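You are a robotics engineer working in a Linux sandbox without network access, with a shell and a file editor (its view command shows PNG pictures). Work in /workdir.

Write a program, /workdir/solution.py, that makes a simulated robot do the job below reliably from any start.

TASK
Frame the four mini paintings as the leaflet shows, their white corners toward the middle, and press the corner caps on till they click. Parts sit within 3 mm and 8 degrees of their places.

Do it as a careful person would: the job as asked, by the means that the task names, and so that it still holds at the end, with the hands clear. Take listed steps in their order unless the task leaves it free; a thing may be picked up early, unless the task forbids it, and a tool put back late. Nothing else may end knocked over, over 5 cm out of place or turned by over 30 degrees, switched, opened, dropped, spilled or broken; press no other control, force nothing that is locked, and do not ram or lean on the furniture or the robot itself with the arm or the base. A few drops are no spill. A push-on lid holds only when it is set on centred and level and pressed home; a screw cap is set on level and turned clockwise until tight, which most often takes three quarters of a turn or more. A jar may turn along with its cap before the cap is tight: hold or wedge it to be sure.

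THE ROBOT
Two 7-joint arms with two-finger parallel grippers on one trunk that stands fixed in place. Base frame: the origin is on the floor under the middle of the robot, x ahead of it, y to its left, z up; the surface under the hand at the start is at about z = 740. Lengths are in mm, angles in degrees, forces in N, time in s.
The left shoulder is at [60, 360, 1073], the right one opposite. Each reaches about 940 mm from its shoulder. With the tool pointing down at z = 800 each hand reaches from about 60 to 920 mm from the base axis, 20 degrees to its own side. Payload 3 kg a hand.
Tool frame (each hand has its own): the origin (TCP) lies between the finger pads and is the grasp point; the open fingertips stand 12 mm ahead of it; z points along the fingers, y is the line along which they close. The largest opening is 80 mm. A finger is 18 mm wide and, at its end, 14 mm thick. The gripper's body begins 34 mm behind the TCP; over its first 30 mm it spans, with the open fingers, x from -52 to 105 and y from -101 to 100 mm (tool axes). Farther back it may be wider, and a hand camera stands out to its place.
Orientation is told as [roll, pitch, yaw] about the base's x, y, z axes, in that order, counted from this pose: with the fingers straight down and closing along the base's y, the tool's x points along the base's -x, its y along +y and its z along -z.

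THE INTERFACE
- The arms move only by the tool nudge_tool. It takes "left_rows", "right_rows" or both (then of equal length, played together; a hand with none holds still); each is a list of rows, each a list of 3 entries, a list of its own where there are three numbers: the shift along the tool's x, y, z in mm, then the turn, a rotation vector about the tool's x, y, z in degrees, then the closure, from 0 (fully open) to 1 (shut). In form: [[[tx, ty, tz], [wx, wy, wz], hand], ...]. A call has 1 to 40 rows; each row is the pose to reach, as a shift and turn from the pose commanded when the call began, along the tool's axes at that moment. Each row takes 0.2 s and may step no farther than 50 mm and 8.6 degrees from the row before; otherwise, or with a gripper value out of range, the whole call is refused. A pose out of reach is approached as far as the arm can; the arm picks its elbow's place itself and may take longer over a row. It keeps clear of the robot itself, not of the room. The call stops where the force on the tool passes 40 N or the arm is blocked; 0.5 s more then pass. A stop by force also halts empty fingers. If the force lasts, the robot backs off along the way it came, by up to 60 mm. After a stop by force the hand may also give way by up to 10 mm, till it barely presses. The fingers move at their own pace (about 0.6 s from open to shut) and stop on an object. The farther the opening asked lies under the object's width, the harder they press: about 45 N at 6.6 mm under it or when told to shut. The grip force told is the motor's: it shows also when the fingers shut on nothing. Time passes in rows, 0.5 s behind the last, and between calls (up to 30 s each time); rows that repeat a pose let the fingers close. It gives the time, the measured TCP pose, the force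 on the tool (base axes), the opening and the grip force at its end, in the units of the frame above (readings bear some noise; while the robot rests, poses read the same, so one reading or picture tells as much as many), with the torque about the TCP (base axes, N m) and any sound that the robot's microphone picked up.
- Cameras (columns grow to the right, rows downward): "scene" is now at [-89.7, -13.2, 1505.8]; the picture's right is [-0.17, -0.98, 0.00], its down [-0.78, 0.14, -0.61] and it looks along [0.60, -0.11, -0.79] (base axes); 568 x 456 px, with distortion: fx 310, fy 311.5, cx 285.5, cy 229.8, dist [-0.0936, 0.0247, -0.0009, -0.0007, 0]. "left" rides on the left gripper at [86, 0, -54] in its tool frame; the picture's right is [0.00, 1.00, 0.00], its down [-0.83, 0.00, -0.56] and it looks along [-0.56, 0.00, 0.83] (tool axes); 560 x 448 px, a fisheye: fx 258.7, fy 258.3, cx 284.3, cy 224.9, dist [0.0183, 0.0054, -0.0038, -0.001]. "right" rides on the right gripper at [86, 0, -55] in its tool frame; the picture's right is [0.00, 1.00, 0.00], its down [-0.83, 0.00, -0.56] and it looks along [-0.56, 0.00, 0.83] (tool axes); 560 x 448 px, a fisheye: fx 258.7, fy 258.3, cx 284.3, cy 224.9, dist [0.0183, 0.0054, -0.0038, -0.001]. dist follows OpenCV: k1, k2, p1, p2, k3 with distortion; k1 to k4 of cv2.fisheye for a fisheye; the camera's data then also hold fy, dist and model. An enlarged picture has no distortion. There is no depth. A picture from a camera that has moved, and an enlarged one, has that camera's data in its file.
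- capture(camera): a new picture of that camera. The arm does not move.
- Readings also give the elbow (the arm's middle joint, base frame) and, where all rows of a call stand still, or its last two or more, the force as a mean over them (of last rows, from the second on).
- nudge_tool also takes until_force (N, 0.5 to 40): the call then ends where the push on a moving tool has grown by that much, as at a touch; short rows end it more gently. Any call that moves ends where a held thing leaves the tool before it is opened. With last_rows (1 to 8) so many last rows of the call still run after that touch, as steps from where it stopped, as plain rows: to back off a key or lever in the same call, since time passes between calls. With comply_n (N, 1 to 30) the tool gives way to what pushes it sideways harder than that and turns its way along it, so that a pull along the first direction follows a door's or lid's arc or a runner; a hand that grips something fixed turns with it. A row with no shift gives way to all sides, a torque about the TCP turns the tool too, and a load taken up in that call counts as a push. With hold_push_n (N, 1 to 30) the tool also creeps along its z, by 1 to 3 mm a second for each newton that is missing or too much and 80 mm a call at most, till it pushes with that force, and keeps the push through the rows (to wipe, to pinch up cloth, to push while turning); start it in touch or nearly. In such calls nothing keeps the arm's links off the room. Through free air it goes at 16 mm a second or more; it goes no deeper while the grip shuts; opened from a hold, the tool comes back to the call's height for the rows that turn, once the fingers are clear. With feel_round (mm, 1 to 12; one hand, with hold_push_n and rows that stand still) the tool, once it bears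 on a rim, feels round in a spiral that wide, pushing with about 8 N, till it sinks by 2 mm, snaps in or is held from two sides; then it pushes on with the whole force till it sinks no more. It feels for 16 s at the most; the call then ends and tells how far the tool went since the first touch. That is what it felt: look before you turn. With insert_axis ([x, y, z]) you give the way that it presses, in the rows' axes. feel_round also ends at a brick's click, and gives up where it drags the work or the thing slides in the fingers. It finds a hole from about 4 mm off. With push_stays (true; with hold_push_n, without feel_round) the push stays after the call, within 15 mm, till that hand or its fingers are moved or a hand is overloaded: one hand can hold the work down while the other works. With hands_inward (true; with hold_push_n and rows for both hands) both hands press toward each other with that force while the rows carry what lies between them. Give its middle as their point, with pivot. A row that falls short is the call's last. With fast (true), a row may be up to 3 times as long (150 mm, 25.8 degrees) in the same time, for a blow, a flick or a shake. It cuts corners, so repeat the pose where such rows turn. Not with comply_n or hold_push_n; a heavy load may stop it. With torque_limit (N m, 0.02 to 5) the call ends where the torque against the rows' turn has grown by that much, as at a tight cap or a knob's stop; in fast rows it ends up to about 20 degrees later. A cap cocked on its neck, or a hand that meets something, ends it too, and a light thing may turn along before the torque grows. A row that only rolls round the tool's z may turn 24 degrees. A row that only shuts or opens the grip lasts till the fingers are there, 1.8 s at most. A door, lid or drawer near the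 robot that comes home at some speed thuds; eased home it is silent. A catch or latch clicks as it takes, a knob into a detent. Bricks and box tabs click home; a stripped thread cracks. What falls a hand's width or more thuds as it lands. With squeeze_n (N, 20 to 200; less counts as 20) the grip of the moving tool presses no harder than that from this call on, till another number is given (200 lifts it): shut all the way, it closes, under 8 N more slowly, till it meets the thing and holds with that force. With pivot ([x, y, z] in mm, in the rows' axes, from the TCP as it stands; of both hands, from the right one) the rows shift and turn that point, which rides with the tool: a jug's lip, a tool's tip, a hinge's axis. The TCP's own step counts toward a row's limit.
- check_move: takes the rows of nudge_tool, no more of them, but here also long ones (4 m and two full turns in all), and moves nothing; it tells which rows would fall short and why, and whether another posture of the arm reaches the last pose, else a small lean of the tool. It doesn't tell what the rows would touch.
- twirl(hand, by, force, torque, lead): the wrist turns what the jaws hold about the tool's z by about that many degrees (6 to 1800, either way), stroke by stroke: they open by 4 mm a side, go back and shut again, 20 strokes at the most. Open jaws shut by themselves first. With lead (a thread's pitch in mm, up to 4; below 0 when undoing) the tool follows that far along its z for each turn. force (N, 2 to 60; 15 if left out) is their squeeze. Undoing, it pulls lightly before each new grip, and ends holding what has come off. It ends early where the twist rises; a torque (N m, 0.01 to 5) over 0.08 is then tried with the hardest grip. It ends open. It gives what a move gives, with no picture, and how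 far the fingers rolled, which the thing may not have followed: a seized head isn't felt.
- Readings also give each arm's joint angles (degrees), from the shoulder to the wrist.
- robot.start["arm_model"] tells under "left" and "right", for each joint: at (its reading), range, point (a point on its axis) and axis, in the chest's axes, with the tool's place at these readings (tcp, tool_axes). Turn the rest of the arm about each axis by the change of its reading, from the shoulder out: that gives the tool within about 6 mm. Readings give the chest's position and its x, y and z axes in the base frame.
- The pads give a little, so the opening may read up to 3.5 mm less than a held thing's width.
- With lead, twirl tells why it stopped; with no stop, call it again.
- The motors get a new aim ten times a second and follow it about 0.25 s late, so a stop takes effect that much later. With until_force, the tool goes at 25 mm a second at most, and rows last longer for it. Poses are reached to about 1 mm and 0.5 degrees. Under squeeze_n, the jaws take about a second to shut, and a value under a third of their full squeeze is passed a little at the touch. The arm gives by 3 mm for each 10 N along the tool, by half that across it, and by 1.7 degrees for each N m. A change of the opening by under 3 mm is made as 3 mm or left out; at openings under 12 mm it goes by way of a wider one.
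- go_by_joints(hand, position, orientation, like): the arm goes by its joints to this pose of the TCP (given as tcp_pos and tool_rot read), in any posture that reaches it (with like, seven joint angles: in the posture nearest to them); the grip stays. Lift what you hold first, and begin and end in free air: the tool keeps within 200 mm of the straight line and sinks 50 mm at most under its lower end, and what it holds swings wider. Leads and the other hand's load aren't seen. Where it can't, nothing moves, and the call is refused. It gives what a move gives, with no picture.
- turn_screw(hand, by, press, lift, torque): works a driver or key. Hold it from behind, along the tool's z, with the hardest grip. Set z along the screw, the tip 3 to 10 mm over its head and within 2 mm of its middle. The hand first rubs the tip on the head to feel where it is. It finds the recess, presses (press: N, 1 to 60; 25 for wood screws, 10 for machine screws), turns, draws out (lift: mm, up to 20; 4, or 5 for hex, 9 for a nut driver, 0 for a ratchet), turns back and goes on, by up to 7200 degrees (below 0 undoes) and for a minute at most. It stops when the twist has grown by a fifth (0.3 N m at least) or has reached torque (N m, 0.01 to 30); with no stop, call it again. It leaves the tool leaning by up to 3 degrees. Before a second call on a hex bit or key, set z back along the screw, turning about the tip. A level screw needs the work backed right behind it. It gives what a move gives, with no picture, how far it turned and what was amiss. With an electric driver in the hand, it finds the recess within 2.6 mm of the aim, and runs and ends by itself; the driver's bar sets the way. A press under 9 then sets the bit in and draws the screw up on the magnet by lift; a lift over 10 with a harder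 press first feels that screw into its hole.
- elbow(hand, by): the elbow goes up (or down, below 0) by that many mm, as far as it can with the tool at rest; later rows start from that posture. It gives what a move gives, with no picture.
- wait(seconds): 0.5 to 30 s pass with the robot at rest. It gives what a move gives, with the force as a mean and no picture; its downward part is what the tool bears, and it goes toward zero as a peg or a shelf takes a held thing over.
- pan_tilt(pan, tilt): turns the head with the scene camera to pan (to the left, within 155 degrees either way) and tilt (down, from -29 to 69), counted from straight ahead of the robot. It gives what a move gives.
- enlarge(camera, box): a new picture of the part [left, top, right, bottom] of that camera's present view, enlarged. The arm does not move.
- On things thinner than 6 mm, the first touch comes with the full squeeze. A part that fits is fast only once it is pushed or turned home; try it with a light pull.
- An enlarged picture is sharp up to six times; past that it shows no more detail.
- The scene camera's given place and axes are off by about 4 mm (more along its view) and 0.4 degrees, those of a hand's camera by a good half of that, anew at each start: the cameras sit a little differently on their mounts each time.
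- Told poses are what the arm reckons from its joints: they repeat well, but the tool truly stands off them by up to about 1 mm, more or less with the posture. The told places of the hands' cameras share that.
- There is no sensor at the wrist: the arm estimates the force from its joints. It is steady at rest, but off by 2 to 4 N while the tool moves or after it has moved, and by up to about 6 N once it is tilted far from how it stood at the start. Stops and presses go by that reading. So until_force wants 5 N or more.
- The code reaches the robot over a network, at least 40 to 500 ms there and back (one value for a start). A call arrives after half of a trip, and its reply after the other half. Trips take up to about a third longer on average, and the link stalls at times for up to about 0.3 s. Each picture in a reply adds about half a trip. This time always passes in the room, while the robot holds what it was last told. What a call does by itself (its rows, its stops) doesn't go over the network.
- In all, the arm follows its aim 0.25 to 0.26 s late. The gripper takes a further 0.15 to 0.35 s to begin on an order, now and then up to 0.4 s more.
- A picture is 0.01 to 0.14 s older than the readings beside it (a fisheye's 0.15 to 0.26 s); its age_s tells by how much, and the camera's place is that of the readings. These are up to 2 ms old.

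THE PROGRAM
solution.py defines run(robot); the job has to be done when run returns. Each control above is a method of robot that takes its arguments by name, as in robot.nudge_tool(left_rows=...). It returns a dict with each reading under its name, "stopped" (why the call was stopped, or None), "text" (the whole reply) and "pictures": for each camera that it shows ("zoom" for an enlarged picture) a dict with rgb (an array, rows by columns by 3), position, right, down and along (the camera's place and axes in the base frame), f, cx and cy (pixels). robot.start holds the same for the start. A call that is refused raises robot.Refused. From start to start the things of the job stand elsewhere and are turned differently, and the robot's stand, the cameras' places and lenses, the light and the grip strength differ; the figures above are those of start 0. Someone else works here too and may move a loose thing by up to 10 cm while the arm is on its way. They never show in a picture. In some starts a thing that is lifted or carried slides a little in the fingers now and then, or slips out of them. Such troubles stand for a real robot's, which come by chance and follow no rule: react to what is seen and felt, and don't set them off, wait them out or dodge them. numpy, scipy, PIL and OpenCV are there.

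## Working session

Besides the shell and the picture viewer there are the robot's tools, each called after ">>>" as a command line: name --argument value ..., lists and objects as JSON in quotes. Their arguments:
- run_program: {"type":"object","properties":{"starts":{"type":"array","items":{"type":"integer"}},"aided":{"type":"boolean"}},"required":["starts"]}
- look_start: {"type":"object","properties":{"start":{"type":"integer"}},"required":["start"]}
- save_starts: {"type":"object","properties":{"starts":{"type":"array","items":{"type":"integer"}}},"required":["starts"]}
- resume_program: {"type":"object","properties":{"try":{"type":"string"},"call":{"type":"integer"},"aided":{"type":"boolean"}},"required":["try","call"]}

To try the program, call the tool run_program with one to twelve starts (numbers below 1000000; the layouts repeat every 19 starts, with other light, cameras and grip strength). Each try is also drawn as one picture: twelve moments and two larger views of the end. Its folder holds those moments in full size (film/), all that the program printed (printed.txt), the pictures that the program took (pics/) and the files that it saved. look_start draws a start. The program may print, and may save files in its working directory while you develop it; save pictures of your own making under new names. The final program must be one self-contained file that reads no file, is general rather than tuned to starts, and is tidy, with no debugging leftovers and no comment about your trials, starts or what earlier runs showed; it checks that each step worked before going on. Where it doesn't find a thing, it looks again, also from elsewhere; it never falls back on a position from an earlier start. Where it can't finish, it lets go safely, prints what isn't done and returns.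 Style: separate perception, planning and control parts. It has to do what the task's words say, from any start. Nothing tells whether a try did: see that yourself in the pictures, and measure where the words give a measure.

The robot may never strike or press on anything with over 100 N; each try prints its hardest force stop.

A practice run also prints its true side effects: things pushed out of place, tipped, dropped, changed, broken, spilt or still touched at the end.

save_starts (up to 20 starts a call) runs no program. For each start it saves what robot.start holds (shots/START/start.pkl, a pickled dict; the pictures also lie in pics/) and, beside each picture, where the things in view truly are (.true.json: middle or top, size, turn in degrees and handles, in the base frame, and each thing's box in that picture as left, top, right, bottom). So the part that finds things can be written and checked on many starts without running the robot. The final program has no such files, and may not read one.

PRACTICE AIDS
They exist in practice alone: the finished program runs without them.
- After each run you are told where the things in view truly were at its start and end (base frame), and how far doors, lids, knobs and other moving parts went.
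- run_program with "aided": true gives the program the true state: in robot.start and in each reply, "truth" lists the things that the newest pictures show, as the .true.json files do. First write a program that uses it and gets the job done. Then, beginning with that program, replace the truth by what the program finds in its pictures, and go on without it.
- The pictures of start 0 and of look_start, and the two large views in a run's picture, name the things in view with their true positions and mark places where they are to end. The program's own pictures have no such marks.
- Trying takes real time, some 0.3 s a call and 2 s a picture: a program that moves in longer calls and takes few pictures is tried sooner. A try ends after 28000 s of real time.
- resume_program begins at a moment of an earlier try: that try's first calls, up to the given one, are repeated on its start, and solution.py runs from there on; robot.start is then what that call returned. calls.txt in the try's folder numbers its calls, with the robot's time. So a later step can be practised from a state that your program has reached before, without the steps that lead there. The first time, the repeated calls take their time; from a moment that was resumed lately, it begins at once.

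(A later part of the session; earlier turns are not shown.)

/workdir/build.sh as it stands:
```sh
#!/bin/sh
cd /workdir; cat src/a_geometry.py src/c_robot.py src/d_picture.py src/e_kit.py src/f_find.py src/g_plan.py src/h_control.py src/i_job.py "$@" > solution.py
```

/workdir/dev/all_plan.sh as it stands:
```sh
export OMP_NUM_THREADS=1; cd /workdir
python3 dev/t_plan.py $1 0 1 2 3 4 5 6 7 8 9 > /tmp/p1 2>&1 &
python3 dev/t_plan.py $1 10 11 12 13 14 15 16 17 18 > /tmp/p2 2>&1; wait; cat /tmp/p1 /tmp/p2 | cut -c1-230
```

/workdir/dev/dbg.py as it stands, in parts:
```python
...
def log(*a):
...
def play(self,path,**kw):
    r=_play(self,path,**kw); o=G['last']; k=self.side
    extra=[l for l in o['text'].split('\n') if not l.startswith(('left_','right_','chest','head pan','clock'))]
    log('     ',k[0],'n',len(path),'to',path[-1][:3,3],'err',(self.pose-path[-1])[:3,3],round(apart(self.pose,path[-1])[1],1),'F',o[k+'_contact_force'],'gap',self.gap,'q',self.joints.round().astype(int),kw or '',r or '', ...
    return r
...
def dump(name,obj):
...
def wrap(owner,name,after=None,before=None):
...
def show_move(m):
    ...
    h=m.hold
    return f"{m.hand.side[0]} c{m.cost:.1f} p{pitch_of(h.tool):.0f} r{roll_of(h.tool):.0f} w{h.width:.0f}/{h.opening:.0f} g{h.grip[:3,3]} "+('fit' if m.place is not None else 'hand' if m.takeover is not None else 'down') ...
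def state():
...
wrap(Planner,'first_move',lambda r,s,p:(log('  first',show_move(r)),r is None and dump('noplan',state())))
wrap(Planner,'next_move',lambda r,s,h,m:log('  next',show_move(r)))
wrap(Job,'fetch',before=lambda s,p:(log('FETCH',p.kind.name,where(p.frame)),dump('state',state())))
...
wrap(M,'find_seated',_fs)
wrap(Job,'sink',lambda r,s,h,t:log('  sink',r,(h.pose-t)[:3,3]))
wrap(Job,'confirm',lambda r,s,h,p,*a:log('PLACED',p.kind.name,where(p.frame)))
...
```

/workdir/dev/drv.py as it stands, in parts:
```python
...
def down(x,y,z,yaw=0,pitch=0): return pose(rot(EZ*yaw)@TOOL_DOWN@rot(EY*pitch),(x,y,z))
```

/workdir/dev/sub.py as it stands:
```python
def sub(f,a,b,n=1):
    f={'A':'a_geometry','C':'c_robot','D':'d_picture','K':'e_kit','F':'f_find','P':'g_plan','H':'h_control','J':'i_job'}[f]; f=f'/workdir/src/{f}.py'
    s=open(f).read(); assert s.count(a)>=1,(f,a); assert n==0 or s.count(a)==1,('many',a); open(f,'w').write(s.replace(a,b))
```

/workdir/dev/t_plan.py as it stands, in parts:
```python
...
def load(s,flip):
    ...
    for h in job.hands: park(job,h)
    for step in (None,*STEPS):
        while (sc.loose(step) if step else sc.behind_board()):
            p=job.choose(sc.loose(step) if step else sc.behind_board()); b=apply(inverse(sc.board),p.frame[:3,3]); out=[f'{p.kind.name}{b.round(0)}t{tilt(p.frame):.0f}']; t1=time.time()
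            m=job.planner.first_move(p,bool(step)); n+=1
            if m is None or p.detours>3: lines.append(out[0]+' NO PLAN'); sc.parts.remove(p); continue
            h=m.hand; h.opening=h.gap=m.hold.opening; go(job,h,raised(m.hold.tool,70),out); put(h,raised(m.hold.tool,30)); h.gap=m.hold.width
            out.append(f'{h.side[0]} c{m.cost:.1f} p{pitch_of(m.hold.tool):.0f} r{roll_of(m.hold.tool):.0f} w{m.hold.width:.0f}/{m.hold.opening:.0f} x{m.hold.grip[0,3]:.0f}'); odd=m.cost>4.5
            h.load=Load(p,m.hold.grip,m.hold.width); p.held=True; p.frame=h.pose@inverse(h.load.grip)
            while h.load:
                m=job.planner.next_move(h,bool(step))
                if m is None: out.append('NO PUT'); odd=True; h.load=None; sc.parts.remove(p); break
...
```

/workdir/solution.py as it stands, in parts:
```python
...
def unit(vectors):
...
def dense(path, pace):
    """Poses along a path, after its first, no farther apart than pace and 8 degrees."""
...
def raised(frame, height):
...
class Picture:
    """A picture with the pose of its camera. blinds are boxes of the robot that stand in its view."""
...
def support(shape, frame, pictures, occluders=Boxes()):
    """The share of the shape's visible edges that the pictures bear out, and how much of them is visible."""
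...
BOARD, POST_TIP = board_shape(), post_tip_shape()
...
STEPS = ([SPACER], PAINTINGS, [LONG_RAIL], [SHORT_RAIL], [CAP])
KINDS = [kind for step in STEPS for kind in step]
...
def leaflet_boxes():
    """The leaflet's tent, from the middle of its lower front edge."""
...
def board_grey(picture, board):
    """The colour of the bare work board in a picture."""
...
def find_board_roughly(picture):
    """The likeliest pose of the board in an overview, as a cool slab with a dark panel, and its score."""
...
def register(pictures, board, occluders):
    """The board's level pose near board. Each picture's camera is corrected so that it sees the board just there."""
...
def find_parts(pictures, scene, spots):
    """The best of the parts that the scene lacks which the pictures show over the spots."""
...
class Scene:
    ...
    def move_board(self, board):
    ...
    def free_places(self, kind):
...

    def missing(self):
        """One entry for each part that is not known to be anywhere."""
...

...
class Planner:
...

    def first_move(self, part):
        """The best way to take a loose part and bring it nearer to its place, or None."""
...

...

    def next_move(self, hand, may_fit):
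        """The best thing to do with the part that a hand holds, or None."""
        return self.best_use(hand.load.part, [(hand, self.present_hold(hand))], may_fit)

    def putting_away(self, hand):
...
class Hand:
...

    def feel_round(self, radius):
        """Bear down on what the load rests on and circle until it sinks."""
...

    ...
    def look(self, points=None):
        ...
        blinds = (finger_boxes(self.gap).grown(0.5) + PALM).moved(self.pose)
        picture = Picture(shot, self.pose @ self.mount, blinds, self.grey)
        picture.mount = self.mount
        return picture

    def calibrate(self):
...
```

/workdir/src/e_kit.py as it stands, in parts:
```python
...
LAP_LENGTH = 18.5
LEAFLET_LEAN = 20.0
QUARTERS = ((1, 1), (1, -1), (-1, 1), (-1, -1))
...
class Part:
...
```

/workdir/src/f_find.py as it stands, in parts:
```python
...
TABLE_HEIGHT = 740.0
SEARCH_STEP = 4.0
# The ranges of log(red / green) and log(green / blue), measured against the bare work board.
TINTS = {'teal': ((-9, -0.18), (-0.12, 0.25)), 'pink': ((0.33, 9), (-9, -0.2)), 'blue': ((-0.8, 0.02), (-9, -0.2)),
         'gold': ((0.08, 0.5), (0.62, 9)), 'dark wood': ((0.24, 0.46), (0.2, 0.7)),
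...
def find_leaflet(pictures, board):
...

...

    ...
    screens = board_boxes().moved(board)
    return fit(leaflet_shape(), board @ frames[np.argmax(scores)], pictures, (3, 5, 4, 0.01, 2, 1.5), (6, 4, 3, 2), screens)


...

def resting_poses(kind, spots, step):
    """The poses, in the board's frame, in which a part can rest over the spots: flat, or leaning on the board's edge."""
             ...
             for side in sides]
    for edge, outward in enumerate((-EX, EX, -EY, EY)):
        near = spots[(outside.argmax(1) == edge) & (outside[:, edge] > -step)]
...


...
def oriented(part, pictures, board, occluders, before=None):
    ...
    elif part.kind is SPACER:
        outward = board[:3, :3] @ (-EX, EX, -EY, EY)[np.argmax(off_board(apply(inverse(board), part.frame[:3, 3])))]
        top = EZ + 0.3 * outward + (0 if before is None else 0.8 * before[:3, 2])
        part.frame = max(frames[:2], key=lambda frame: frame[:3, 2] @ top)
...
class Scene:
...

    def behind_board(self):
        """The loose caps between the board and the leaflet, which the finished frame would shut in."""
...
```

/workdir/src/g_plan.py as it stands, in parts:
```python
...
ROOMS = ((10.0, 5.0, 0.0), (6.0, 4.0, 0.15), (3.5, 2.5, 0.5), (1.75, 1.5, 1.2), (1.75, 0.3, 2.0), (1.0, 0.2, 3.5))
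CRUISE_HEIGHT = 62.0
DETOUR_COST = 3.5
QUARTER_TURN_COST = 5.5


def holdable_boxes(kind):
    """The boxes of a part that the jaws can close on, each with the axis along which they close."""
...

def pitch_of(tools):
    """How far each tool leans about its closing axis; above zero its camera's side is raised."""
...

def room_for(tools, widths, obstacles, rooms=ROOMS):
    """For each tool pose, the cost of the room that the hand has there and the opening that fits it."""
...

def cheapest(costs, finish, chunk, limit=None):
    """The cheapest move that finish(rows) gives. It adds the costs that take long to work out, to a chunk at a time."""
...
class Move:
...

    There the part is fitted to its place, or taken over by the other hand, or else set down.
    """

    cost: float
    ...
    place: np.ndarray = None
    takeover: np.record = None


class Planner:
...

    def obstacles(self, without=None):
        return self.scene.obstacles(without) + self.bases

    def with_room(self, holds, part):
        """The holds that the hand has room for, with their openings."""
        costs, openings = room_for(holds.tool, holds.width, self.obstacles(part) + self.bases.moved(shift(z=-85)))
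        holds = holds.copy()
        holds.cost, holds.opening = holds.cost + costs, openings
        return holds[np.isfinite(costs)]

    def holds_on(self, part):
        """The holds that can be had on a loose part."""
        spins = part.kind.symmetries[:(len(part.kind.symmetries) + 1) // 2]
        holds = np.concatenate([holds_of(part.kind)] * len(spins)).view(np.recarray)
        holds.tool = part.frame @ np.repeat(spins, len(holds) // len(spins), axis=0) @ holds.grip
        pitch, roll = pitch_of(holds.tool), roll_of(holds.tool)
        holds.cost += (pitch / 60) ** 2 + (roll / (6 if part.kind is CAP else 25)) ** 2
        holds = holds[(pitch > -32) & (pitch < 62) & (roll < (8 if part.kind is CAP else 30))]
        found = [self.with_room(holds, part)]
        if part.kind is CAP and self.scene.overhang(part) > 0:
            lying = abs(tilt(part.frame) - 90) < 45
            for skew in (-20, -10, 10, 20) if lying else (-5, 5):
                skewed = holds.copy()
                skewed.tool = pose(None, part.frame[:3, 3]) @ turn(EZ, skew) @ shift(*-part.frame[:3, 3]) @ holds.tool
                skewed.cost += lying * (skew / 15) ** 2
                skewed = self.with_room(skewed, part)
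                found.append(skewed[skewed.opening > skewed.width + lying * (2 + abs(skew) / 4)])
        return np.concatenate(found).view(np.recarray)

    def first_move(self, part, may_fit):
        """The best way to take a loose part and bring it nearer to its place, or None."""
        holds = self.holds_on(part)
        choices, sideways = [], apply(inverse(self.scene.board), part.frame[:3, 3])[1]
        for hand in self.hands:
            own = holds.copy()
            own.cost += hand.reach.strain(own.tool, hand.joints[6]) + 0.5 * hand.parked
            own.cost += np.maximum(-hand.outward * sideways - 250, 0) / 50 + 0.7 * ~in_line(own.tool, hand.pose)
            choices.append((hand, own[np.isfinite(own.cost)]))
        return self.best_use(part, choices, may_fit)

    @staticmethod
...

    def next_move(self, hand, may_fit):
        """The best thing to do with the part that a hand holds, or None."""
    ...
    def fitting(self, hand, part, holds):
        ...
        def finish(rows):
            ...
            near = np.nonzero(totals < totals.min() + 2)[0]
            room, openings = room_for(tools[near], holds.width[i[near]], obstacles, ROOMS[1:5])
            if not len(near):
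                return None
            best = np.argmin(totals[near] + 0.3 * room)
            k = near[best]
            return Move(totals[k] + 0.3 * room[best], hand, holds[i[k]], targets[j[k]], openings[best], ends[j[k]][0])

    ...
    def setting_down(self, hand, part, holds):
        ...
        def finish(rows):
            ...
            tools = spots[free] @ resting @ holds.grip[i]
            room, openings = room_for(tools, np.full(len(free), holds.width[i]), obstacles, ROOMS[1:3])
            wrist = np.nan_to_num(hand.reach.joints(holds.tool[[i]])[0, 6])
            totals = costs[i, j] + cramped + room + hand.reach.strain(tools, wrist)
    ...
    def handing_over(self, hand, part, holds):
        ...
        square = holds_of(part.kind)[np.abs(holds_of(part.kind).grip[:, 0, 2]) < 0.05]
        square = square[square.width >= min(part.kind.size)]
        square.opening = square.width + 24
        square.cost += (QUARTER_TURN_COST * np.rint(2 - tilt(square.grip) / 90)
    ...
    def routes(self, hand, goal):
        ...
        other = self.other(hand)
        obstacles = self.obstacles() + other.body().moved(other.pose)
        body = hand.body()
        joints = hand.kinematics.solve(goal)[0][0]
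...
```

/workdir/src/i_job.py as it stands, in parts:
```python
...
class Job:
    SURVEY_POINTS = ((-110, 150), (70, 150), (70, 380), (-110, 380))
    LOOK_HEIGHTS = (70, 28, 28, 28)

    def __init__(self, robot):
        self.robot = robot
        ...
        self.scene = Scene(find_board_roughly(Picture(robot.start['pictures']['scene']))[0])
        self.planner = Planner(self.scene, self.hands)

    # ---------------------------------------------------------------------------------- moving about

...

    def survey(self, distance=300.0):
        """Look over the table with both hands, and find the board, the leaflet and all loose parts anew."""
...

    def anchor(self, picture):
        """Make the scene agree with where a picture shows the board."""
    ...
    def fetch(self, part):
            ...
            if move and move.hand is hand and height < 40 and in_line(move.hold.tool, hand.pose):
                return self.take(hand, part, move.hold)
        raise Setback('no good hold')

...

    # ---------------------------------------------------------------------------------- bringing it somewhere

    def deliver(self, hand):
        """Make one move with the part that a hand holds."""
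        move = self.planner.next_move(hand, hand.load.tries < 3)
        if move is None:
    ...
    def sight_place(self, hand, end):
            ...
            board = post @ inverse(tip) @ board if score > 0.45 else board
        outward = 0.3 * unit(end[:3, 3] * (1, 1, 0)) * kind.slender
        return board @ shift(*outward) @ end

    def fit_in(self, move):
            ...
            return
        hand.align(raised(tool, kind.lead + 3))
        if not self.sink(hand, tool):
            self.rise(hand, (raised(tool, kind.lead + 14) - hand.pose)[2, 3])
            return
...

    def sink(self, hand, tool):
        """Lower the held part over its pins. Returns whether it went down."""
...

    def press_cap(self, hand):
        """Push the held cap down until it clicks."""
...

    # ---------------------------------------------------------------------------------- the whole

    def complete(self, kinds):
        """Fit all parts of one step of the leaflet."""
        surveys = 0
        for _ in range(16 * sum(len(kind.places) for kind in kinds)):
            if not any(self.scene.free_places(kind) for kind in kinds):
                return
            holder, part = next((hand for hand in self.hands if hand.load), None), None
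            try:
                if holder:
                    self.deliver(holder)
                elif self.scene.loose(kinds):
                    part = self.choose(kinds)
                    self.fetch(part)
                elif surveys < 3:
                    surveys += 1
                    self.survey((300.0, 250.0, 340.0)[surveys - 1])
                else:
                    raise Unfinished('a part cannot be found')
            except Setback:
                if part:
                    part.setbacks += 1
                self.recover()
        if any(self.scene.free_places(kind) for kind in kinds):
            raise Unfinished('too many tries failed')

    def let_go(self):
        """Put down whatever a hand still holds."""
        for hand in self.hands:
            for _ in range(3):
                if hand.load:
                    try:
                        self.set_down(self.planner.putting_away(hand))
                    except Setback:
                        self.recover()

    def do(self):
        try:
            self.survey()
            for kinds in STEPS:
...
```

```bash
cd /workdir; python3 - <<'EOF'
exec(open('/workdir/dev/sub.py').read())
sub('F',"(3, 5, 4, 0.01, 2, 1.5), (6, 4, 3, 2), screens)","(3, 5, 4, 0.01, 0.05, 1.5), (6, 4, 3, 2), screens)")
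sub('K',"LEAFLET_LEAN = 20.0","LEAFLET_LEAN = 20.5")
s=open('src/g_plan.py').read()
a=s.index('def holdable_boxes'); b=s.index('def pitch_of')
s=s[:a]+'''def as_holds(entries):
    return np.array(entries, HOLD).view(np.recarray)


def joined(holds):
    return np.concatenate(holds).view(np.recarray)


def box_holds(kind, middle, half, axis):
    """The holds across one axis of a box within a part."""
    holds, width = [], 2 * half[axis]
    for side, angle in itertools.product((-1, 1), range(0, 360, 10)):
        closing = side * np.eye(3)[axis]
        rotation = axes(rot(closing * angle) @ np.eye(3)[axis - 1], closing)
        across, along = rotation[:, 0], rotation[:, 2]
        spare = max(3.5, np.abs(across) @ half - 9)
        for offset in np.linspace(-spare, spare, 3 if spare < 8 else 5 if spare < 40 else 11):
            entry = np.min((half + offset * across * np.sign(along)) / np.maximum(np.abs(along), 1e-6))
            for depth, cost in ((8, 0.9), (11, 0.1), (14, 0.0)):
                grip = pose(rotation, middle + offset * across + (depth - 12 - entry) * along)
                cost += (np.linalg.norm(middle + offset * across) / (4 + 0.6 * kind.half[0])) ** 2
                holds.append((grip, grip, width, width, cost))
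    holds = as_holds(holds)
    return holds[(finger_boxes(width + 0.2).grown((1.5, 0, 0)) + HAND.grown(3)).fit_at(holds.grip, kind.solids)]


def cap_holds():
    """The holds across a cap. They cost the more, the less of its wall lies between the pads."""
    holds, wall = [], np.outer(np.linspace(-6.75, 4.35, 12), EZ)
    for side, angle, across, along in grid([-1, 1], range(0, 360, 5), range(-6, 7, 3), np.arange(4.75, 11, 1.5)):
        grip = pose(axes(rot(EY * angle) @ EX, side * EY)) @ shift(-across, 0, -along)
        x, _, z = apply(inverse(grip), wall).T
        covered = np.mean((np.abs(x) < 8) & (z < 10))
        if covered > 0.45:
            holds.append((grip, grip, CAP.size[1], CAP.size[1], 2 * (1 - covered) ** 2 + (across / 7) ** 2))
    return as_holds(holds)


@cache
def holds_of(kind):
    """All the holds of a kind of part."""
    if kind is CAP:
        return cap_holds()
    if not kind.slender:
        return joined([box_holds(kind, np.zeros(3), kind.half, axis) for axis in range(3)])
    return joined([box_holds(kind, np.zeros(3), kind.half - LAP_LENGTH * EX, axis) for axis in (1, 2)])


def loose_cap_holds(holds, cap):
    """Holds that start askew or aside of a cap, which the closing jaws then turn or sweep into line."""
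    lying, middle = abs(tilt(cap) - 90) < 45, shift(*cap[:3, 3])
    found = []
    for skew, aside in [(s, 0) for s in ((-20, -10, 10, 20) if lying else (-5, 5))] + [(0, a) for a in (-28, -14, 14, 28)]:
        found.append(holds.copy())
        found[-1].tool = middle @ turn(EZ, skew) @ inverse(middle) @ holds.tool @ shift(y=aside)
        found[-1].opening += lying * abs(skew) / 4 + 2 * abs(aside)
        found[-1].cost += lying * (skew / 15) ** 2 + abs(aside) / 14
    return found


'''+s[b:]
a=s.index('def room_for'); b=s.index('def cheapest')
s=s[:a]+'''def room_for(tools, widths, spans, obstacles, rooms=ROOMS):
    """For each tool pose, the cost of the room that the hand has there and the opening that fits it.

    The jaws have to open wider than span, and to close down to width.
    """
    costs, openings = np.full(len(tools), np.inf), np.zeros(len(tools))
    clear = HAND.fit_at(tools, obstacles)
    for width, span in set(zip(widths, spans)):
        rows = np.nonzero(clear & (widths == width) & (spans == span))[0]
        for gap, margin, cost in rooms[::-1]:
            opening = min(80.0, span + 2 * gap)
            fingers = finger_boxes(width, opening).grown((0.6 * margin, margin, 1.5))
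            rows = rows[fingers.fit_at(tools[rows], obstacles)]
            costs[rows], openings[rows] = cost, opening
    rows = np.nonzero(np.isfinite(costs))[0]
    for margin, cost in ((12.0, 0.8), (5.0, 1.2), (2.5, 2.5)):
        rows = rows[~HAND.grown(margin).fit_at(tools[rows], obstacles)]
        costs[rows] += cost
    return costs, openings


'''+s[b:]
a=s.index('    def obstacles(self, without=None):'); b=s.index('    def next_move')
s=s[:a]+'''    def obstacles(self, without=None):
        """What a hand at work must keep clear of, also when it is lifted from there."""
        return self.scene.obstacles(without) + self.bases + self.bases.moved(shift(z=-85))

    def holds_on(self, part):
        """The holds on a loose part that a hand has room for, with their openings."""
        spins = part.kind.symmetries[:(len(part.kind.symmetries) + 1) // 2]
        holds = joined([holds_of(part.kind)] * len(spins))
        holds.tool = part.frame @ np.repeat(spins, len(holds) // len(spins), axis=0) @ holds.grip
        pitch, roll = pitch_of(holds.tool), roll_of(holds.tool)
        holds.cost += (pitch / 60) ** 2 + (roll / (6 if part.kind is CAP else 25)) ** 2
        holds = holds[(pitch > -32) & (pitch < 62) & (roll < (8 if part.kind is CAP else 30))]
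        if part.kind is CAP and self.scene.overhang(part) > 0:
            holds = joined([holds, *loose_cap_holds(holds, part.frame)])
        costs, holds.opening = room_for(holds.tool, holds.width, holds.opening, self.obstacles(part))
        holds.cost += costs
        return holds[np.isfinite(costs)]

    def within_reach(self, hand, holds, part):
        """The holds that a hand can get to, with what that costs it."""
        sideways = apply(inverse(self.scene.board), part.frame[:3, 3])[1]
        holds = holds[np.argsort(holds.cost)[:6000]]
        holds.cost += hand.reach.strain(holds.tool, hand.joints[6]) + 0.5 * hand.parked
        holds.cost += np.maximum(-hand.outward * sideways - 250, 0) / 50 + 0.7 * ~in_line(holds.tool, hand.pose)
        return holds[np.isfinite(holds.cost)]

    def first_move(self, part, may_fit):
        """The best way to bring a loose part nearer to its place, or None."""
        holds = self.holds_on(part)
        best = self.best_use(part, [(hand, self.within_reach(hand, holds, part)) for hand in self.hands], may_fit)
        if part.kind.slender and lies_flat(part.frame) and self.scene.overhang(part) > 0:
            best = better(best, *[self.dragging(hand, part) for hand in self.hands])
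        return best

    def dragging(self, hand, part):
        """The best move that draws a rail away from the board's edge, under the tips of the shut fingers."""
        middle = part.frame[:3, 3]
        pull = DRAG_LENGTH * self.scene.outward(part)
        tools = shift(*middle + EZ * (np.abs(part.frame[2, :3]) @ part.kind.half + 12)) @ leaning_tools(
            heading(part.frame) + np.arange(0, 360, 90), [0])
        holds = self.within_reach(hand, as_holds([(inverse(part.frame) @ tool, tool, 0, 0, 0) for tool in tools]), part)
        obstacles = self.obstacles(part)
        holds = holds[HAND.grown(5).fit_at(holds.tool, obstacles) & HAND.grown(5).fit_at(shift(*pull) @ holds.tool, obstacles)]
        if not len(holds) or part.solids.moved(shift(*pull + EZ)).touching(obstacles).any():
            return None
        hold = holds[np.argmin(holds.cost)]
        cost = hold.cost + DETOUR_COST * (1 + part.detours) + QUARTER_TURN_COST * np.rint(tilt(part.frame) / 90) + 1
        return Move(cost, hand, hold, shift(*pull) @ part.frame, 0.0, dragged=True)

    @staticmethod
    def present_hold(hand):
        return as_holds([(hand.load.grip, hand.pose, hand.load.width, hand.load.width, 0.0)])

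'''+s[b:]
open('src/g_plan.py','w').write(s)
sub('P',"CRUISE_HEIGHT = 62.0\n","CRUISE_HEIGHT = 62.0\nDRAG_LENGTH = 28.0\n")
sub('P','''    There the part is fitted to its place, or taken over by the other hand, or else set down.
''','''    There the part is fitted to its place, or taken over by the other hand, or else set down.
    A part that is dragged is not gripped at all.
''')
sub('P',"    takeover: np.record = None\n","    takeover: np.record = None\n    dragged: bool = False\n")
sub('P',"            room, openings = room_for(tools[near], holds.width[i[near]], obstacles, ROOMS[1:5])\n            if not len(near):\n                return None\n",
"            if not len(near):\n                return None\n            widths = holds.width[i[near]]\n            room, openings = room_for(tools[near], widths, widths, obstacles, ROOMS[1:5])\n")
sub('P',"            room, openings = room_for(tools, np.full(len(free), holds.width[i]), obstacles, ROOMS[1:3])\n","            widths = np.full(len(free), holds.width[i])\n            room, openings = room_for(tools, widths, widths, obstacles, ROOMS[1:3])\n")
sub('P',"        square = square[square.width >= min(part.kind.size)]\n","")
sub('P',"        obstacles = self.obstacles() + other.body().moved(other.pose)\n","        obstacles = self.scene.obstacles() + self.bases + other.body().moved(other.pose)\n")
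sub('F','''    def behind_board(self):''','''    def outward(self, part):
        """The direction in which a part lies off the board."""
        return off_board_direction(self.board, part.frame)

    def behind_board(self):''')
sub('F','''def resting_poses(''','''def off_board_direction(board, frame):
    """The outward direction at the edge of the board that a pose is nearest to, or farthest beyond."""
    return board[:3, :3] @ OUTWARD[np.argmax(off_board(apply(inverse(board), frame[:3, 3])))]


def resting_poses(''')
sub('F',"    for edge, outward in enumerate((-EX, EX, -EY, EY)):","    for edge, outward in enumerate(OUTWARD):")
sub('F',"SEARCH_STEP = 4.0\n","SEARCH_STEP = 4.0\nOUTWARD = (-EX, EX, -EY, EY)\n")
sub('F','''        outward = board[:3, :3] @ (-EX, EX, -EY, EY)[np.argmax(off_board(apply(inverse(board), part.frame[:3, 3])))]
        top = EZ + 0.3 * outward +''','''        top = EZ + 0.3 * off_board_direction(board, part.frame) +''')
sub('F','''    def outward(self, part):
        """The direction in which a part lies off the board."""
        return off_board_direction(self.board, part.frame)

''','')
sub('P',"self.scene.outward(part)","off_board_direction(self.scene.board, part.frame)")
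s=open('/workdir/dev/t_plan.py').read()
s=s.replace("            h.load=Load(p,m.hold.grip","            if m.dragged: p.frame=m.target; p.detours+=1; lines.append(' '.join(out)+' DRAG'); continue\n            h.load=Load(p,m.hold.grip")
s=s.replace("x{m.hold.grip[0,3]:.0f}'); odd","x{m.hold.grip[0,3]:.0f}'+(f' at{(inverse(m.hold.tool)@p.frame)[:3,3].round()}' if p.kind is CAP else '')); odd")
open('/workdir/dev/t_plan.py','w').write(s)
EOF
cat > /tmp/a.py <<'EOF'
exec(open('/workdir/dev/lib4.py').read())
for s in range(19):
    pics,B,truth=pickle.load(open(f'/tmp/s{s}.pkl','rb')); L=find_leaflet(pics,B); d=list(pickle.load(open(f'/workdir/data/scene{s}.pkl','rb')))
    L=inverse(B)@L; d[1]=L
    pickle.dump(d,open(f'/workdir/data/scene{s}.pkl','wb'))
EOF
export OMP_NUM_THREADS=1; python3 /tmp/a.py; sh dev/all_plan.sh 1 | grep -v HAND
```

```text
0 19 takes 6s
    cap[153. -69. -10.]t90 r c15.1 p5 r0 w15/22 x-9 at[3. 0. 9.] DOWN p5 t90 [ -36. -192.    8.] c12.3 1s
    cap[ -36. -192.    7.]t90 l c13.5 p-10 r0 w15/35 x-9 at[-3.  0.  9.] DOWN p55 t25 [-140.  160.    9.] c10.8 1s
    cap[-43. 367. -10.]t90 l c8.9 p-10 r0 w15/35 x-8 at[-6.  0.  9.] DOWN p55 t25 [-36. 288.   9.] c6.6 0s
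1 16 takes 6s
2 18 takes 7s
    cap[-196.  -48.  -11.]t180 r c15.0 p55 r0 w15/35 x-5 at[-6.  0. 11.] DOWN p-20 t105 [ -36. -224.    9.] c11.2 3s
    cap[ -36. -224.    8.]t90 l c14.0 p-10 r0 w15/35 x-8 at[-6. -0.  9.] DOWN p55 t25 [ -10. -192.    9.] c10.4 1s
3 22 takes 9s
    cap[188.  72. -10.]t90 r c15.1 p-10 r0 w15/35 x-9 at[-3.  0.  9.] DOWN p-10 t90 [-88. 192.   8.] c12.7 2s
    long rail[-94. 378.  -6.]t0 l c6.0 p0 r0 w0/0 x-0 DRAG
    cap[-88. 192.   8.]t90 l c12.0 p-10 r0 w15/35 x-9 at[-3.  0.  9.] DOWN p55 t25 [-140.  160.    9.] c10.2 0s
    cap[-195. -236.  -11.]t180 l c16.6 p0 r0 w15/35 x0 at[-0.  0.  8.] DOWN p-0 t180 [-36. 224.   7.] c15.5 3s
    cap[-36. 224.   7.]t180 l c21.0 p-20 r0 w15/35 x4 at[ 0.  0. 11.] DOWN p55 t105 [-140.  160.   11.] c19.6 1s
    cap[-140.  160.    8.]t90 l c21.9 p-10 r0 w15/35 x10 at[ 3. -0.  9.] DOWN p55 t25 [-140.  160.   14.] c16.0 0s
4 19 takes 7s
    cap[ 164. -108.  -11.]t180 r c21.9 p-5 r0 w15/63 x2 at[  3. -14.  11.] DOWN p-5 t180 [ 120. -320.    7.] c18.1 2s
    cap[ 120. -320.    7.]t180 r c21.7 p60 r0 w15/35 x6 at[-6.  0. 11.] DOWN p-20 t100 [ 16. 256.   9.] c18.2 2s
    cap[ 16. 256.   7.]t90 l c16.0 p-10 r0 w15/35 x9 at[-3. -0.  9.] DOWN p55 t25 [ 16. 288.   9.] c14.4 1s
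5 16 takes 7s
6 17 takes 5s
    cap[-182.  -25.  -10.]t90 r c8.6 p-10 r0 w15/35 x-8 at[-6.  0.  9.] DOWN p55 t25 [-140.  160.    9.] c6.6 0s
7 18 takes 6s
    cap[-187. -242.  -11.]t90 l c11.0 p5 r0 w15/27 x-9 at[0. 0. 9.] DOWN p5 t90 [ -36. -192.    8.] c9.5 1s
    cap[ -36. -192.    7.]t90 l c13.7 p-10 r0 w15/35 x-8 at[-6.  0.  9.] DOWN p55 t25 [ -62. -192.    9.] c10.5 0s
8 19 takes 10s
    cap[153. 100. -11.]t90 l c19.4 p-10 r0 w15/80 x-9 at[ 6. 28.  8.] DOWN p-10 t90 [ 120. -320.    8.] c12.9 2s
    short rail[ -32. -376.   -9.]t90 r c11.3 p0 r0 w0/0 x0 DRAG
    cap[ 120. -320.    8.]t90 r c12.8 p-10 r0 w15/35 x-9 at[-3.  0.  9.] DOWN p55 t25 [  16. -288.    9.] c10.7 0s
9 18 takes 5s
    cap[157.  55. -11.]t0 l c6.2 p-0 r0 w15/35 x-0 at[0. 0. 8.] DOWN p0 t0 [ -62. -192.    7.] c4.5 1s
    spacer[-184.  233.    8.]t34 l c12.0 p44 r22 w52/72 x0 DOWN p55 t15 [-140. -192.   14.] c8.1 0s
10 19 takes 10s
    spacer[-203.  263.   -2.]t90 l c13.5 p30 r0 w52/72 x0 DOWN p30 t90 [-140.  192.   16.] c12.2 1s
    spacer[-140.  192.   16.]t90 r c13.6 p60 r0 w52/72 x0 DOWN p-15 t15 [-140.  192.   14.] c10.1 1s
    cap[-183.   65.  -10.]t90 r c10.1 p-10 r0 w15/35 x-8 at[-6.  0.  9.] DOWN p55 t25 [-62. 192.   9.] c7.3 0s
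11 17 takes 4s
    spacer[-189.  103.    1.]t59 r c7.7 p-9 r0 w52/72 x0 DOWN p50 t0 [-114. -192.   10.] c6.2 1s
12 17 takes 4s
    cap[-181.  184.  -11.]t90 r c11.1 p-10 r0 w15/27 x-8 at[-6.  0.  9.] DOWN p55 t25 [-10. 192.   9.] c7.3 0s
13 19 takes 10s
    cap[-194.  180.  -11.]t180 l c16.7 p15 r0 w15/35 x-1 at[-3.  0.  9.] DOWN p15 t180 [-140. -192.    7.] c15.4 3s
    cap[-140. -192.    7.]t180 l c20.3 p55 r0 w15/35 x5 at[-6.  0. 11.] DOWN p-20 t105 [ -88. -288.    9.] c17.3 1s
    cap[ -88. -288.    7.]t90 r c15.5 p-10 r0 w15/35 x9 at[-3.  0.  9.] DOWN p55 t25 [ -88. -320.    9.] c13.6 0s
14 23 takes 10s
    cap[164.  24. -11.]t180 l c19.8 p-10 r0 w15/35 x-5 at[-3.  0.  9.] DOWN p-10 t180 [  16. -192.    7.] c17.3 2s
    cap[  16. -192.    7.]t180 r c21.0 p-20 r0 w15/35 x4 at[ 0. -0. 11.] DOWN p55 t105 [  94. -256.   11.] c19.7 1s
    cap[  94. -256.    7.]t90 r c14.6 p-10 r0 w15/35 x9 at[-3.  0.  9.] DOWN p55 t25 [  94. -256.    9.] c13.3 0s
    cap[-194. -199.  -11.]t180 r c14.8 p55 r0 w15/35 x-5 at[-6.  0. 11.] DOWN p-20 t105 [ -36. -224.    9.] c10.7 2s
    cap[ -36. -224.    7.]t90 l c13.5 p-10 r0 w15/35 x-8 at[-6.  0.  9.] DOWN p55 t25 [ -36. -224.    9.] c10.1 0s
    cap[-195.   -9.  -11.]t180 l c14.9 p55 r0 w15/35 x5 at[-6.  0. 11.] DOWN p-20 t105 [ -10. -288.    9.] c10.8 2s
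    cap[ -10. -288.    7.]t90 r c11.9 p-10 r0 w15/35 x9 at[-3.  0.  9.] DOWN p55 t25 [ -10. -320.    9.] c10.1 0s
15 18 takes 5s
    spacer[-201.  252.   -2.]t90 r c13.1 p-0 r0 w52/72 x0 DOWN p-0 t90 [-114. -224.   16.] c12.1 1s
    spacer[-114. -224.   16.]t90 r c12.2 p50 r0 w52/72 x0 DOWN p-20 t20 [ -88. -256.   15.] c10.4 1s
16 18 takes 9s
    cap[-195.   -9.  -11.]t180 l c14.8 p55 r0 w15/35 x5 at[-6. -0. 11.] DOWN p-20 t105 [-114. -224.    9.] c10.7 2s
    cap[-114. -224.    8.]t90 r c12.1 p-10 r0 w15/35 x9 at[-3.  0.  9.] DOWN p55 t25 [-140. -160.    9.] c10.5 1s
17 17 takes 6s
    cap[155.  41. -11.]t0 l c7.4 p-0 r0 w15/35 x3 at[3. 0. 8.] DOWN p0 t0 [ -62. -256.    7.] c5.6 2s
18 19 takes 5s
    pink painting[114. 165.   9.]t0 l c7.4 p-10 r0 w50/62 x15 DOWN p-10 t0 [-114. -192.    8.] c5.6 0s
    cap[-182.  -78.  -10.]t90 r c8.9 p-10 r0 w15/27 x-8 at[-6.  0.  9.] DOWN p55 t25 [-140.  160.    9.] c6.7 0s
    cap[-182.  -37.  -10.]t90 r c9.0 p-10 r0 w15/35 x-8 at[-6.  0.  9.] DOWN p55 t25 [-140.  160.    9.] c6.7 0s
```

```bash
cd /workdir; python3 - <<'EOF'
exec(open('/workdir/dev/sub.py').read())
sub('P',"def first_move(self, part, may_fit):","def first_move(self, part):")
sub('P',"        best = self.best_use(part, [(hand, self.within_reach(hand, holds, part)) for hand in self.hands], may_fit)\n",
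"        choices = [(hand, self.within_reach(hand, holds, part)) for hand in self.hands]\n        best = self.best_use(part, choices, part.kind in self.scene.step())\n")
sub('P','''    def next_move(self, hand, may_fit):
        """The best thing to do with the part that a hand holds, or None."""
        return self.best_use(hand.load.part, [(hand, self.present_hold(hand))], may_fit)
''','''    def next_move(self, hand):
        """The best thing to do with the part that a hand holds, or None. A grip that keeps failing is given up."""
        may_fit = hand.load.part.kind in self.scene.step() and hand.load.tries < 3
        return self.best_use(hand.load.part, [(hand, self.present_hold(hand))], may_fit)
''')
sub('F','''    def behind_board(self):
        """The loose caps between the board and the leaflet, which the finished frame would shut in."""
        return [part for part in self.loose([CAP]) if off_board(apply(inverse(self.board), part.frame[:3, 3]))[1] > 0]

''','')
sub('F','''    def missing(self):''','''    def step(self):
        """The kinds of part that the leaflet asks for next; none when the frame is done."""
        return next((kinds for kinds in STEPS if any(self.free_places(kind) for kind in kinds)), [])

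    def due(self):
        """The loose parts to deal with now. Caps behind the board come first, as the frame would shut them in."""
        behind = [part for part in self.loose([CAP])
                  if off_board(apply(inverse(self.board), part.frame[:3, 3]))[1] > 0 and part.setbacks < 5]
        return behind or self.loose(self.step())

    def missing(self):''')
sub('H','''        picture = Picture(shot, self.pose @ self.mount, blinds, self.grey)
        picture.mount = self.mount
        return picture
''','''        return Picture(shot, self.pose @ self.mount, blinds, self.grey)
''')
sub('H','''    def feel_round(self, radius):''','''    def lean(self, way):
        """Go a few millimetres sideways, until the load meets something."""
        self.play(dense([self.aim, shift(*3.5 * way) @ self.aim], 0.7), until_force=6)

    def rub(self, offsets, force):
        """Go through level offsets from here while bearing down with a force."""
        self.play([shift(*offset) @ self.aim for offset in offsets], hold_push_n=force)

    def feel_round(self, radius):''')
s=open('src/i_job.py').read()
a=s.index('    def survey(self'); b=s.index('    def anchor(self')
s=s[:a]+'''    def look_round(self, hand, distance):
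        """Pictures of a hand's half of the table. The first ones also serve to calibrate its camera."""
        taken, hand.opening = [], 80.0
        for x, y in self.SURVEY_POINTS:
            try:
                self.view(hand, apply(self.scene.board, (x, y * hand.outward, 0)), distance)
            except Setback:
                continue
            if len(hand.pad_pictures) < 4:
                hand.calibrate()
            taken.append((hand.look(), hand.mount))
        for picture, mount in taken:
            picture.frame = picture.frame @ inverse(mount) @ hand.mount
        return [picture for picture, _ in taken]

    def survey(self, distance):
        """Look over the table with both hands, and find the board, the leaflet and all loose parts anew."""
        scene = self.scene
        pictures = {hand: self.look_round(hand, distance) for hand in self.hands}
        views = [picture for hand in self.hands for picture in pictures[hand]]
        scene.parts = [part for part in scene.parts if part.place is not None]
        board = register(views, scene.board, scene.lying()) if views else scene.board
        if support(BOARD, board, views, scene.lying())[0] < 0.3:
            return self.overview()
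        scene.move_board(board)
        for hand in self.hands:
            if pictures[hand]:
                hand.grey = np.median([board_grey(picture, board) for picture in pictures[hand]], axis=0)
            for picture in pictures[hand]:
                picture.grey = hand.grey
        leaflet = find_leaflet(views, board)
        if leaflet is not None:
            scene.leaflet = leaflet_boxes().moved(inverse(board) @ leaflet)
        scene.parts += find_parts(views, scene, scene.spots())

    def overview(self):
        """Look for the board with the head's camera, with the hands out of its way."""
        self.withdraw()
        found = []
        for pan in (-20, 20, 0):
            self.robot.pan_tilt(pan=pan, tilt=52)
            found.append(find_board_roughly(Picture(self.robot.capture(camera='scene')['pictures']['scene'])))
        self.scene.move_board(max(found, key=lambda entry: entry[1])[0])

'''+s[b:]
a=s.index('    # ---------------------------------------------------------------------------------- the whole')
s=s[:a]+'''    # ---------------------------------------------------------------------------------- the whole

    def advance(self):
        """Take the next step: bring a held part somewhere, fetch a loose one, or look for one."""
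        holder = next((hand for hand in self.hands if hand.load), None)
        if holder:
            self.deliver(holder)
        elif self.scene.due():
            part = self.choose(self.scene.due())
            if part.setbacks > 12:
                raise Unfinished(f'a {part.kind.name} cannot be taken')
            part.setbacks += 1
            self.fetch(part)
            part.setbacks -= 1
        else:
            distance = next(self.survey_distances, None)
            if distance is None:
                raise Unfinished('a part cannot be found')
            self.survey(distance)

    def assemble(self):
        for _ in range(self.MOST_STEPS):
            if not self.scene.step():
                return
            try:
                self.advance()
            except Setback:
                self.recover()
        raise Unfinished('too many tries failed')

    def let_go(self, hand):
        """Put down whatever a hand still holds: on a free spot or, failing that, right below it."""
        for _ in range(3):
            move = hand.load and self.planner.putting_away(hand)
            try:
                if move:
                    self.set_down(move)
            except Setback:
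                self.recover()
        if hand.load:
            hand.play(dense([hand.aim, raised(hand.aim, self.scene.board[2, 3] - 20 - hand.aim[2, 3])], 10)[:40], until_force=6)
            hand.release(hand.gap + 10)
            self.recover()

    def withdraw(self):
        """Bring both hands off to the sides, as far as they can get there."""
        for hand in self.hands * 2:
            try:
                if not hand.parked:
                    self.park(hand)
            except Setback:
                self.recover()

    def do(self):
        try:
            self.assemble()
        except Unfinished as reason:
            for hand in self.hands:
                self.let_go(hand)
            left = [f'{len(self.scene.free_places(kind))} x {kind.name}' for kind in KINDS if self.scene.free_places(kind)]
            print(f'Not finished: {reason}. Not fitted: {", ".join(left)}.')
        self.withdraw()


def run(robot):
    Job(robot).do()
'''
open('src/i_job.py','w').write(s)
sub('J',"    LOOK_HEIGHTS = (70, 28, 28, 28)\n","    LOOK_HEIGHTS = (70, 28, 28, 28)\n    MOST_STEPS = 220\n")
sub('J',"        self.planner = Planner(self.scene, self.hands)\n","        self.planner = Planner(self.scene, self.hands)\n        self.survey_distances = iter((300, 250, 340, 280, 230, 320))\n")
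sub('J',"                return self.take(hand, part, move.hold)\n","                return self.drag(move, part) if move.dragged else self.take(hand, part, move.hold)\n")
sub('J','''    # ---------------------------------------------------------------------------------- bringing it somewhere
''','''    def drag(self, move, part):
        """Draw a part over the table under the tips of the shut fingers."""
        hand, pull = move.hand, (move.target - part.frame)[:3, 3]
        hand.align(raised(move.hold.tool, 10))
        if abs(hand.lower(raised(move.hold.tool, -5), 6) - 5) > 4:
            raise Setback('the fingers did not come down on the part')
        hand.rub(np.outer([0, 0, *np.linspace(0, 1, 12), 1], pull), 8)
        part.frame = move.target
        part.detours += 1
        self.rise(hand, 45)

    # ---------------------------------------------------------------------------------- bringing it somewhere
''')
sub('J',"self.planner.next_move(hand, hand.load.tries < 3)","self.planner.next_move(hand)")
sub('J','''        outward = 0.3 * unit(end[:3, 3] * (1, 1, 0)) * kind.slender
        return board @ shift(*outward) @ end
''','''        return board @ end
''')
sub('J',"        if not self.sink(hand, tool):\n","        if not (self.sink_rail(hand, tool) if kind.slender else self.sink(hand, tool, 5.5 if kind is CAP else 3.0)):\n")
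s=open('src/i_job.py').read()
a=s.index('    def sink(self'); b=s.index('    def press_cap')
s=s[:a]+'''    def sink(self, hand, tool, slack, beyond=4.0):
        """Lower the held part over its pins, feeling for them if need be. Returns whether it got to within slack."""
        if hand.lower(raised(tool, -beyond), 7) - beyond < slack:
            return True
        hand.feel_round(3)
        if (hand.pose - tool)[2, 3] < slack:
            return True
        return hand.lower(raised(hand.aim, (tool - hand.aim)[2, 3] - beyond), 7) - beyond < slack

    def sink_rail(self, hand, tool):
        """Thread a rail on its posts, and lean it outward on them before it goes down, so that the laps clear each other."""
        outward = unit((tool @ inverse(hand.load.grip) - self.scene.board)[:3, 3] * (1, 1, 0))
        if not self.sink(hand, raised(tool, 14.5), 3.0, 0.0):
            return False
        hand.lean(outward)
        if hand.lower(raised(hand.aim, (tool - hand.aim)[2, 3] - 4), 8) - 4 > 3:
            along = np.cross(EZ, outward)
            hand.rub([outward + step * along for step in (0, 1.2, 2.4, 2.4, 0, -2.4, -2.4, 0, 2.4, 2.4, 0, -2.4, -2.4, 0, 0, 0)], 12)
        return (hand.pose - tool)[2, 3] < 3

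'''+s[b:]
open('src/i_job.py','w').write(s)
sub('J',"        hand.align(raised(tool, kind.lead + 3))\n","        hand.align(raised(tool, kind.lead + 3))\n        hand.clicks = 0\n")
s=open('/workdir/dev/t_plan.py').read()
s=s.replace("""    for step in (None,*STEPS):
        while (sc.loose(step) if step else sc.behind_board()):
            p=job.choose(sc.loose(step) if step else sc.behind_board());""","""    for step in (None,):
        while sc.due():
            p=job.choose(sc.due());""").replace("first_move(p,bool(step))","first_move(p)").replace("next_move(h,bool(step))","next_move(h)")
open('/workdir/dev/t_plan.py','w').write(s)
s=open('/workdir/dev/dbg.py').read()
s=s.replace("wrap(Planner,'next_move',lambda r,s,h,m:","wrap(Planner,'next_move',lambda r,s,h:").replace("wrap(Job,'sink',lambda r,s,h,t:log('  sink',r,(h.pose-t)[:3,3]))","wrap(Job,'sink',lambda r,s,h,t,*a:log('  sink',r,(h.pose-t)[:3,3]))\nwrap(Job,'sink_rail',lambda r,s,h,t,*a:log('  sinkrail',r,(h.pose-t)[:3,3]))\nwrap(Job,'drag',before=lambda *a:log('DRAG'))")
s=s.replace("'head pan','clock'))]","'head pan','clock','left joints','right joints'))]").replace("kw or '',r or '',extra or '')","{k:v for k,v in kw.items() if k!='insert_axis'} or '',(r or '').replace('the force on the tool changed by as much as was asked','TOUCH').split('; the commanded')[0],extra or '')")
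s=s.replace("('fit' if m.place","('drag' if m.dragged else 'fit' if m.place")
open('/workdir/dev/dbg.py','w').write(s)
EOF
./build.sh dev/dbg.py; python3 -m pyflakes solution.py 2>/dev/null | head; OMP_NUM_THREADS=1 python3 dev/t_plan.py 1 3 | cut -c1-150
```

```text
3 22 takes 9s
    cap[188.  72. -10.]t90 r c15.1 p-10 r0 w15/35 x-9 at[-3.  0.  9.] DOWN p-10 t90 [-88. 192.   8.] c12.7 2s
    long rail[-94. 378.  -6.]t0 l c6.0 p0 r0 w0/0 x-0 DRAG
    cap[-88. 192.   8.]t90 l c12.0 p-10 r0 w15/35 x-9 at[-3.  0.  9.] DOWN p55 t25 [-140.  160.    9.] c10.2 0s
    cap[-195. -236.  -11.]t180 l c16.6 p0 r0 w15/35 x0 at[-0.  0.  8.] DOWN p-0 t180 [-36. 224.   7.] c15.5 3s
    cap[-36. 224.   7.]t180 l c21.0 p-20 r0 w15/35 x4 at[ 0.  0. 11.] DOWN p55 t105 [-140.  160.   11.] c19.6 1s
    cap[-140.  160.    8.]t90 l c21.9 p-10 r0 w15/35 x10 at[ 3. -0.  9.] DOWN p55 t25 [-140.  160.   14.] c16.0 0s
```

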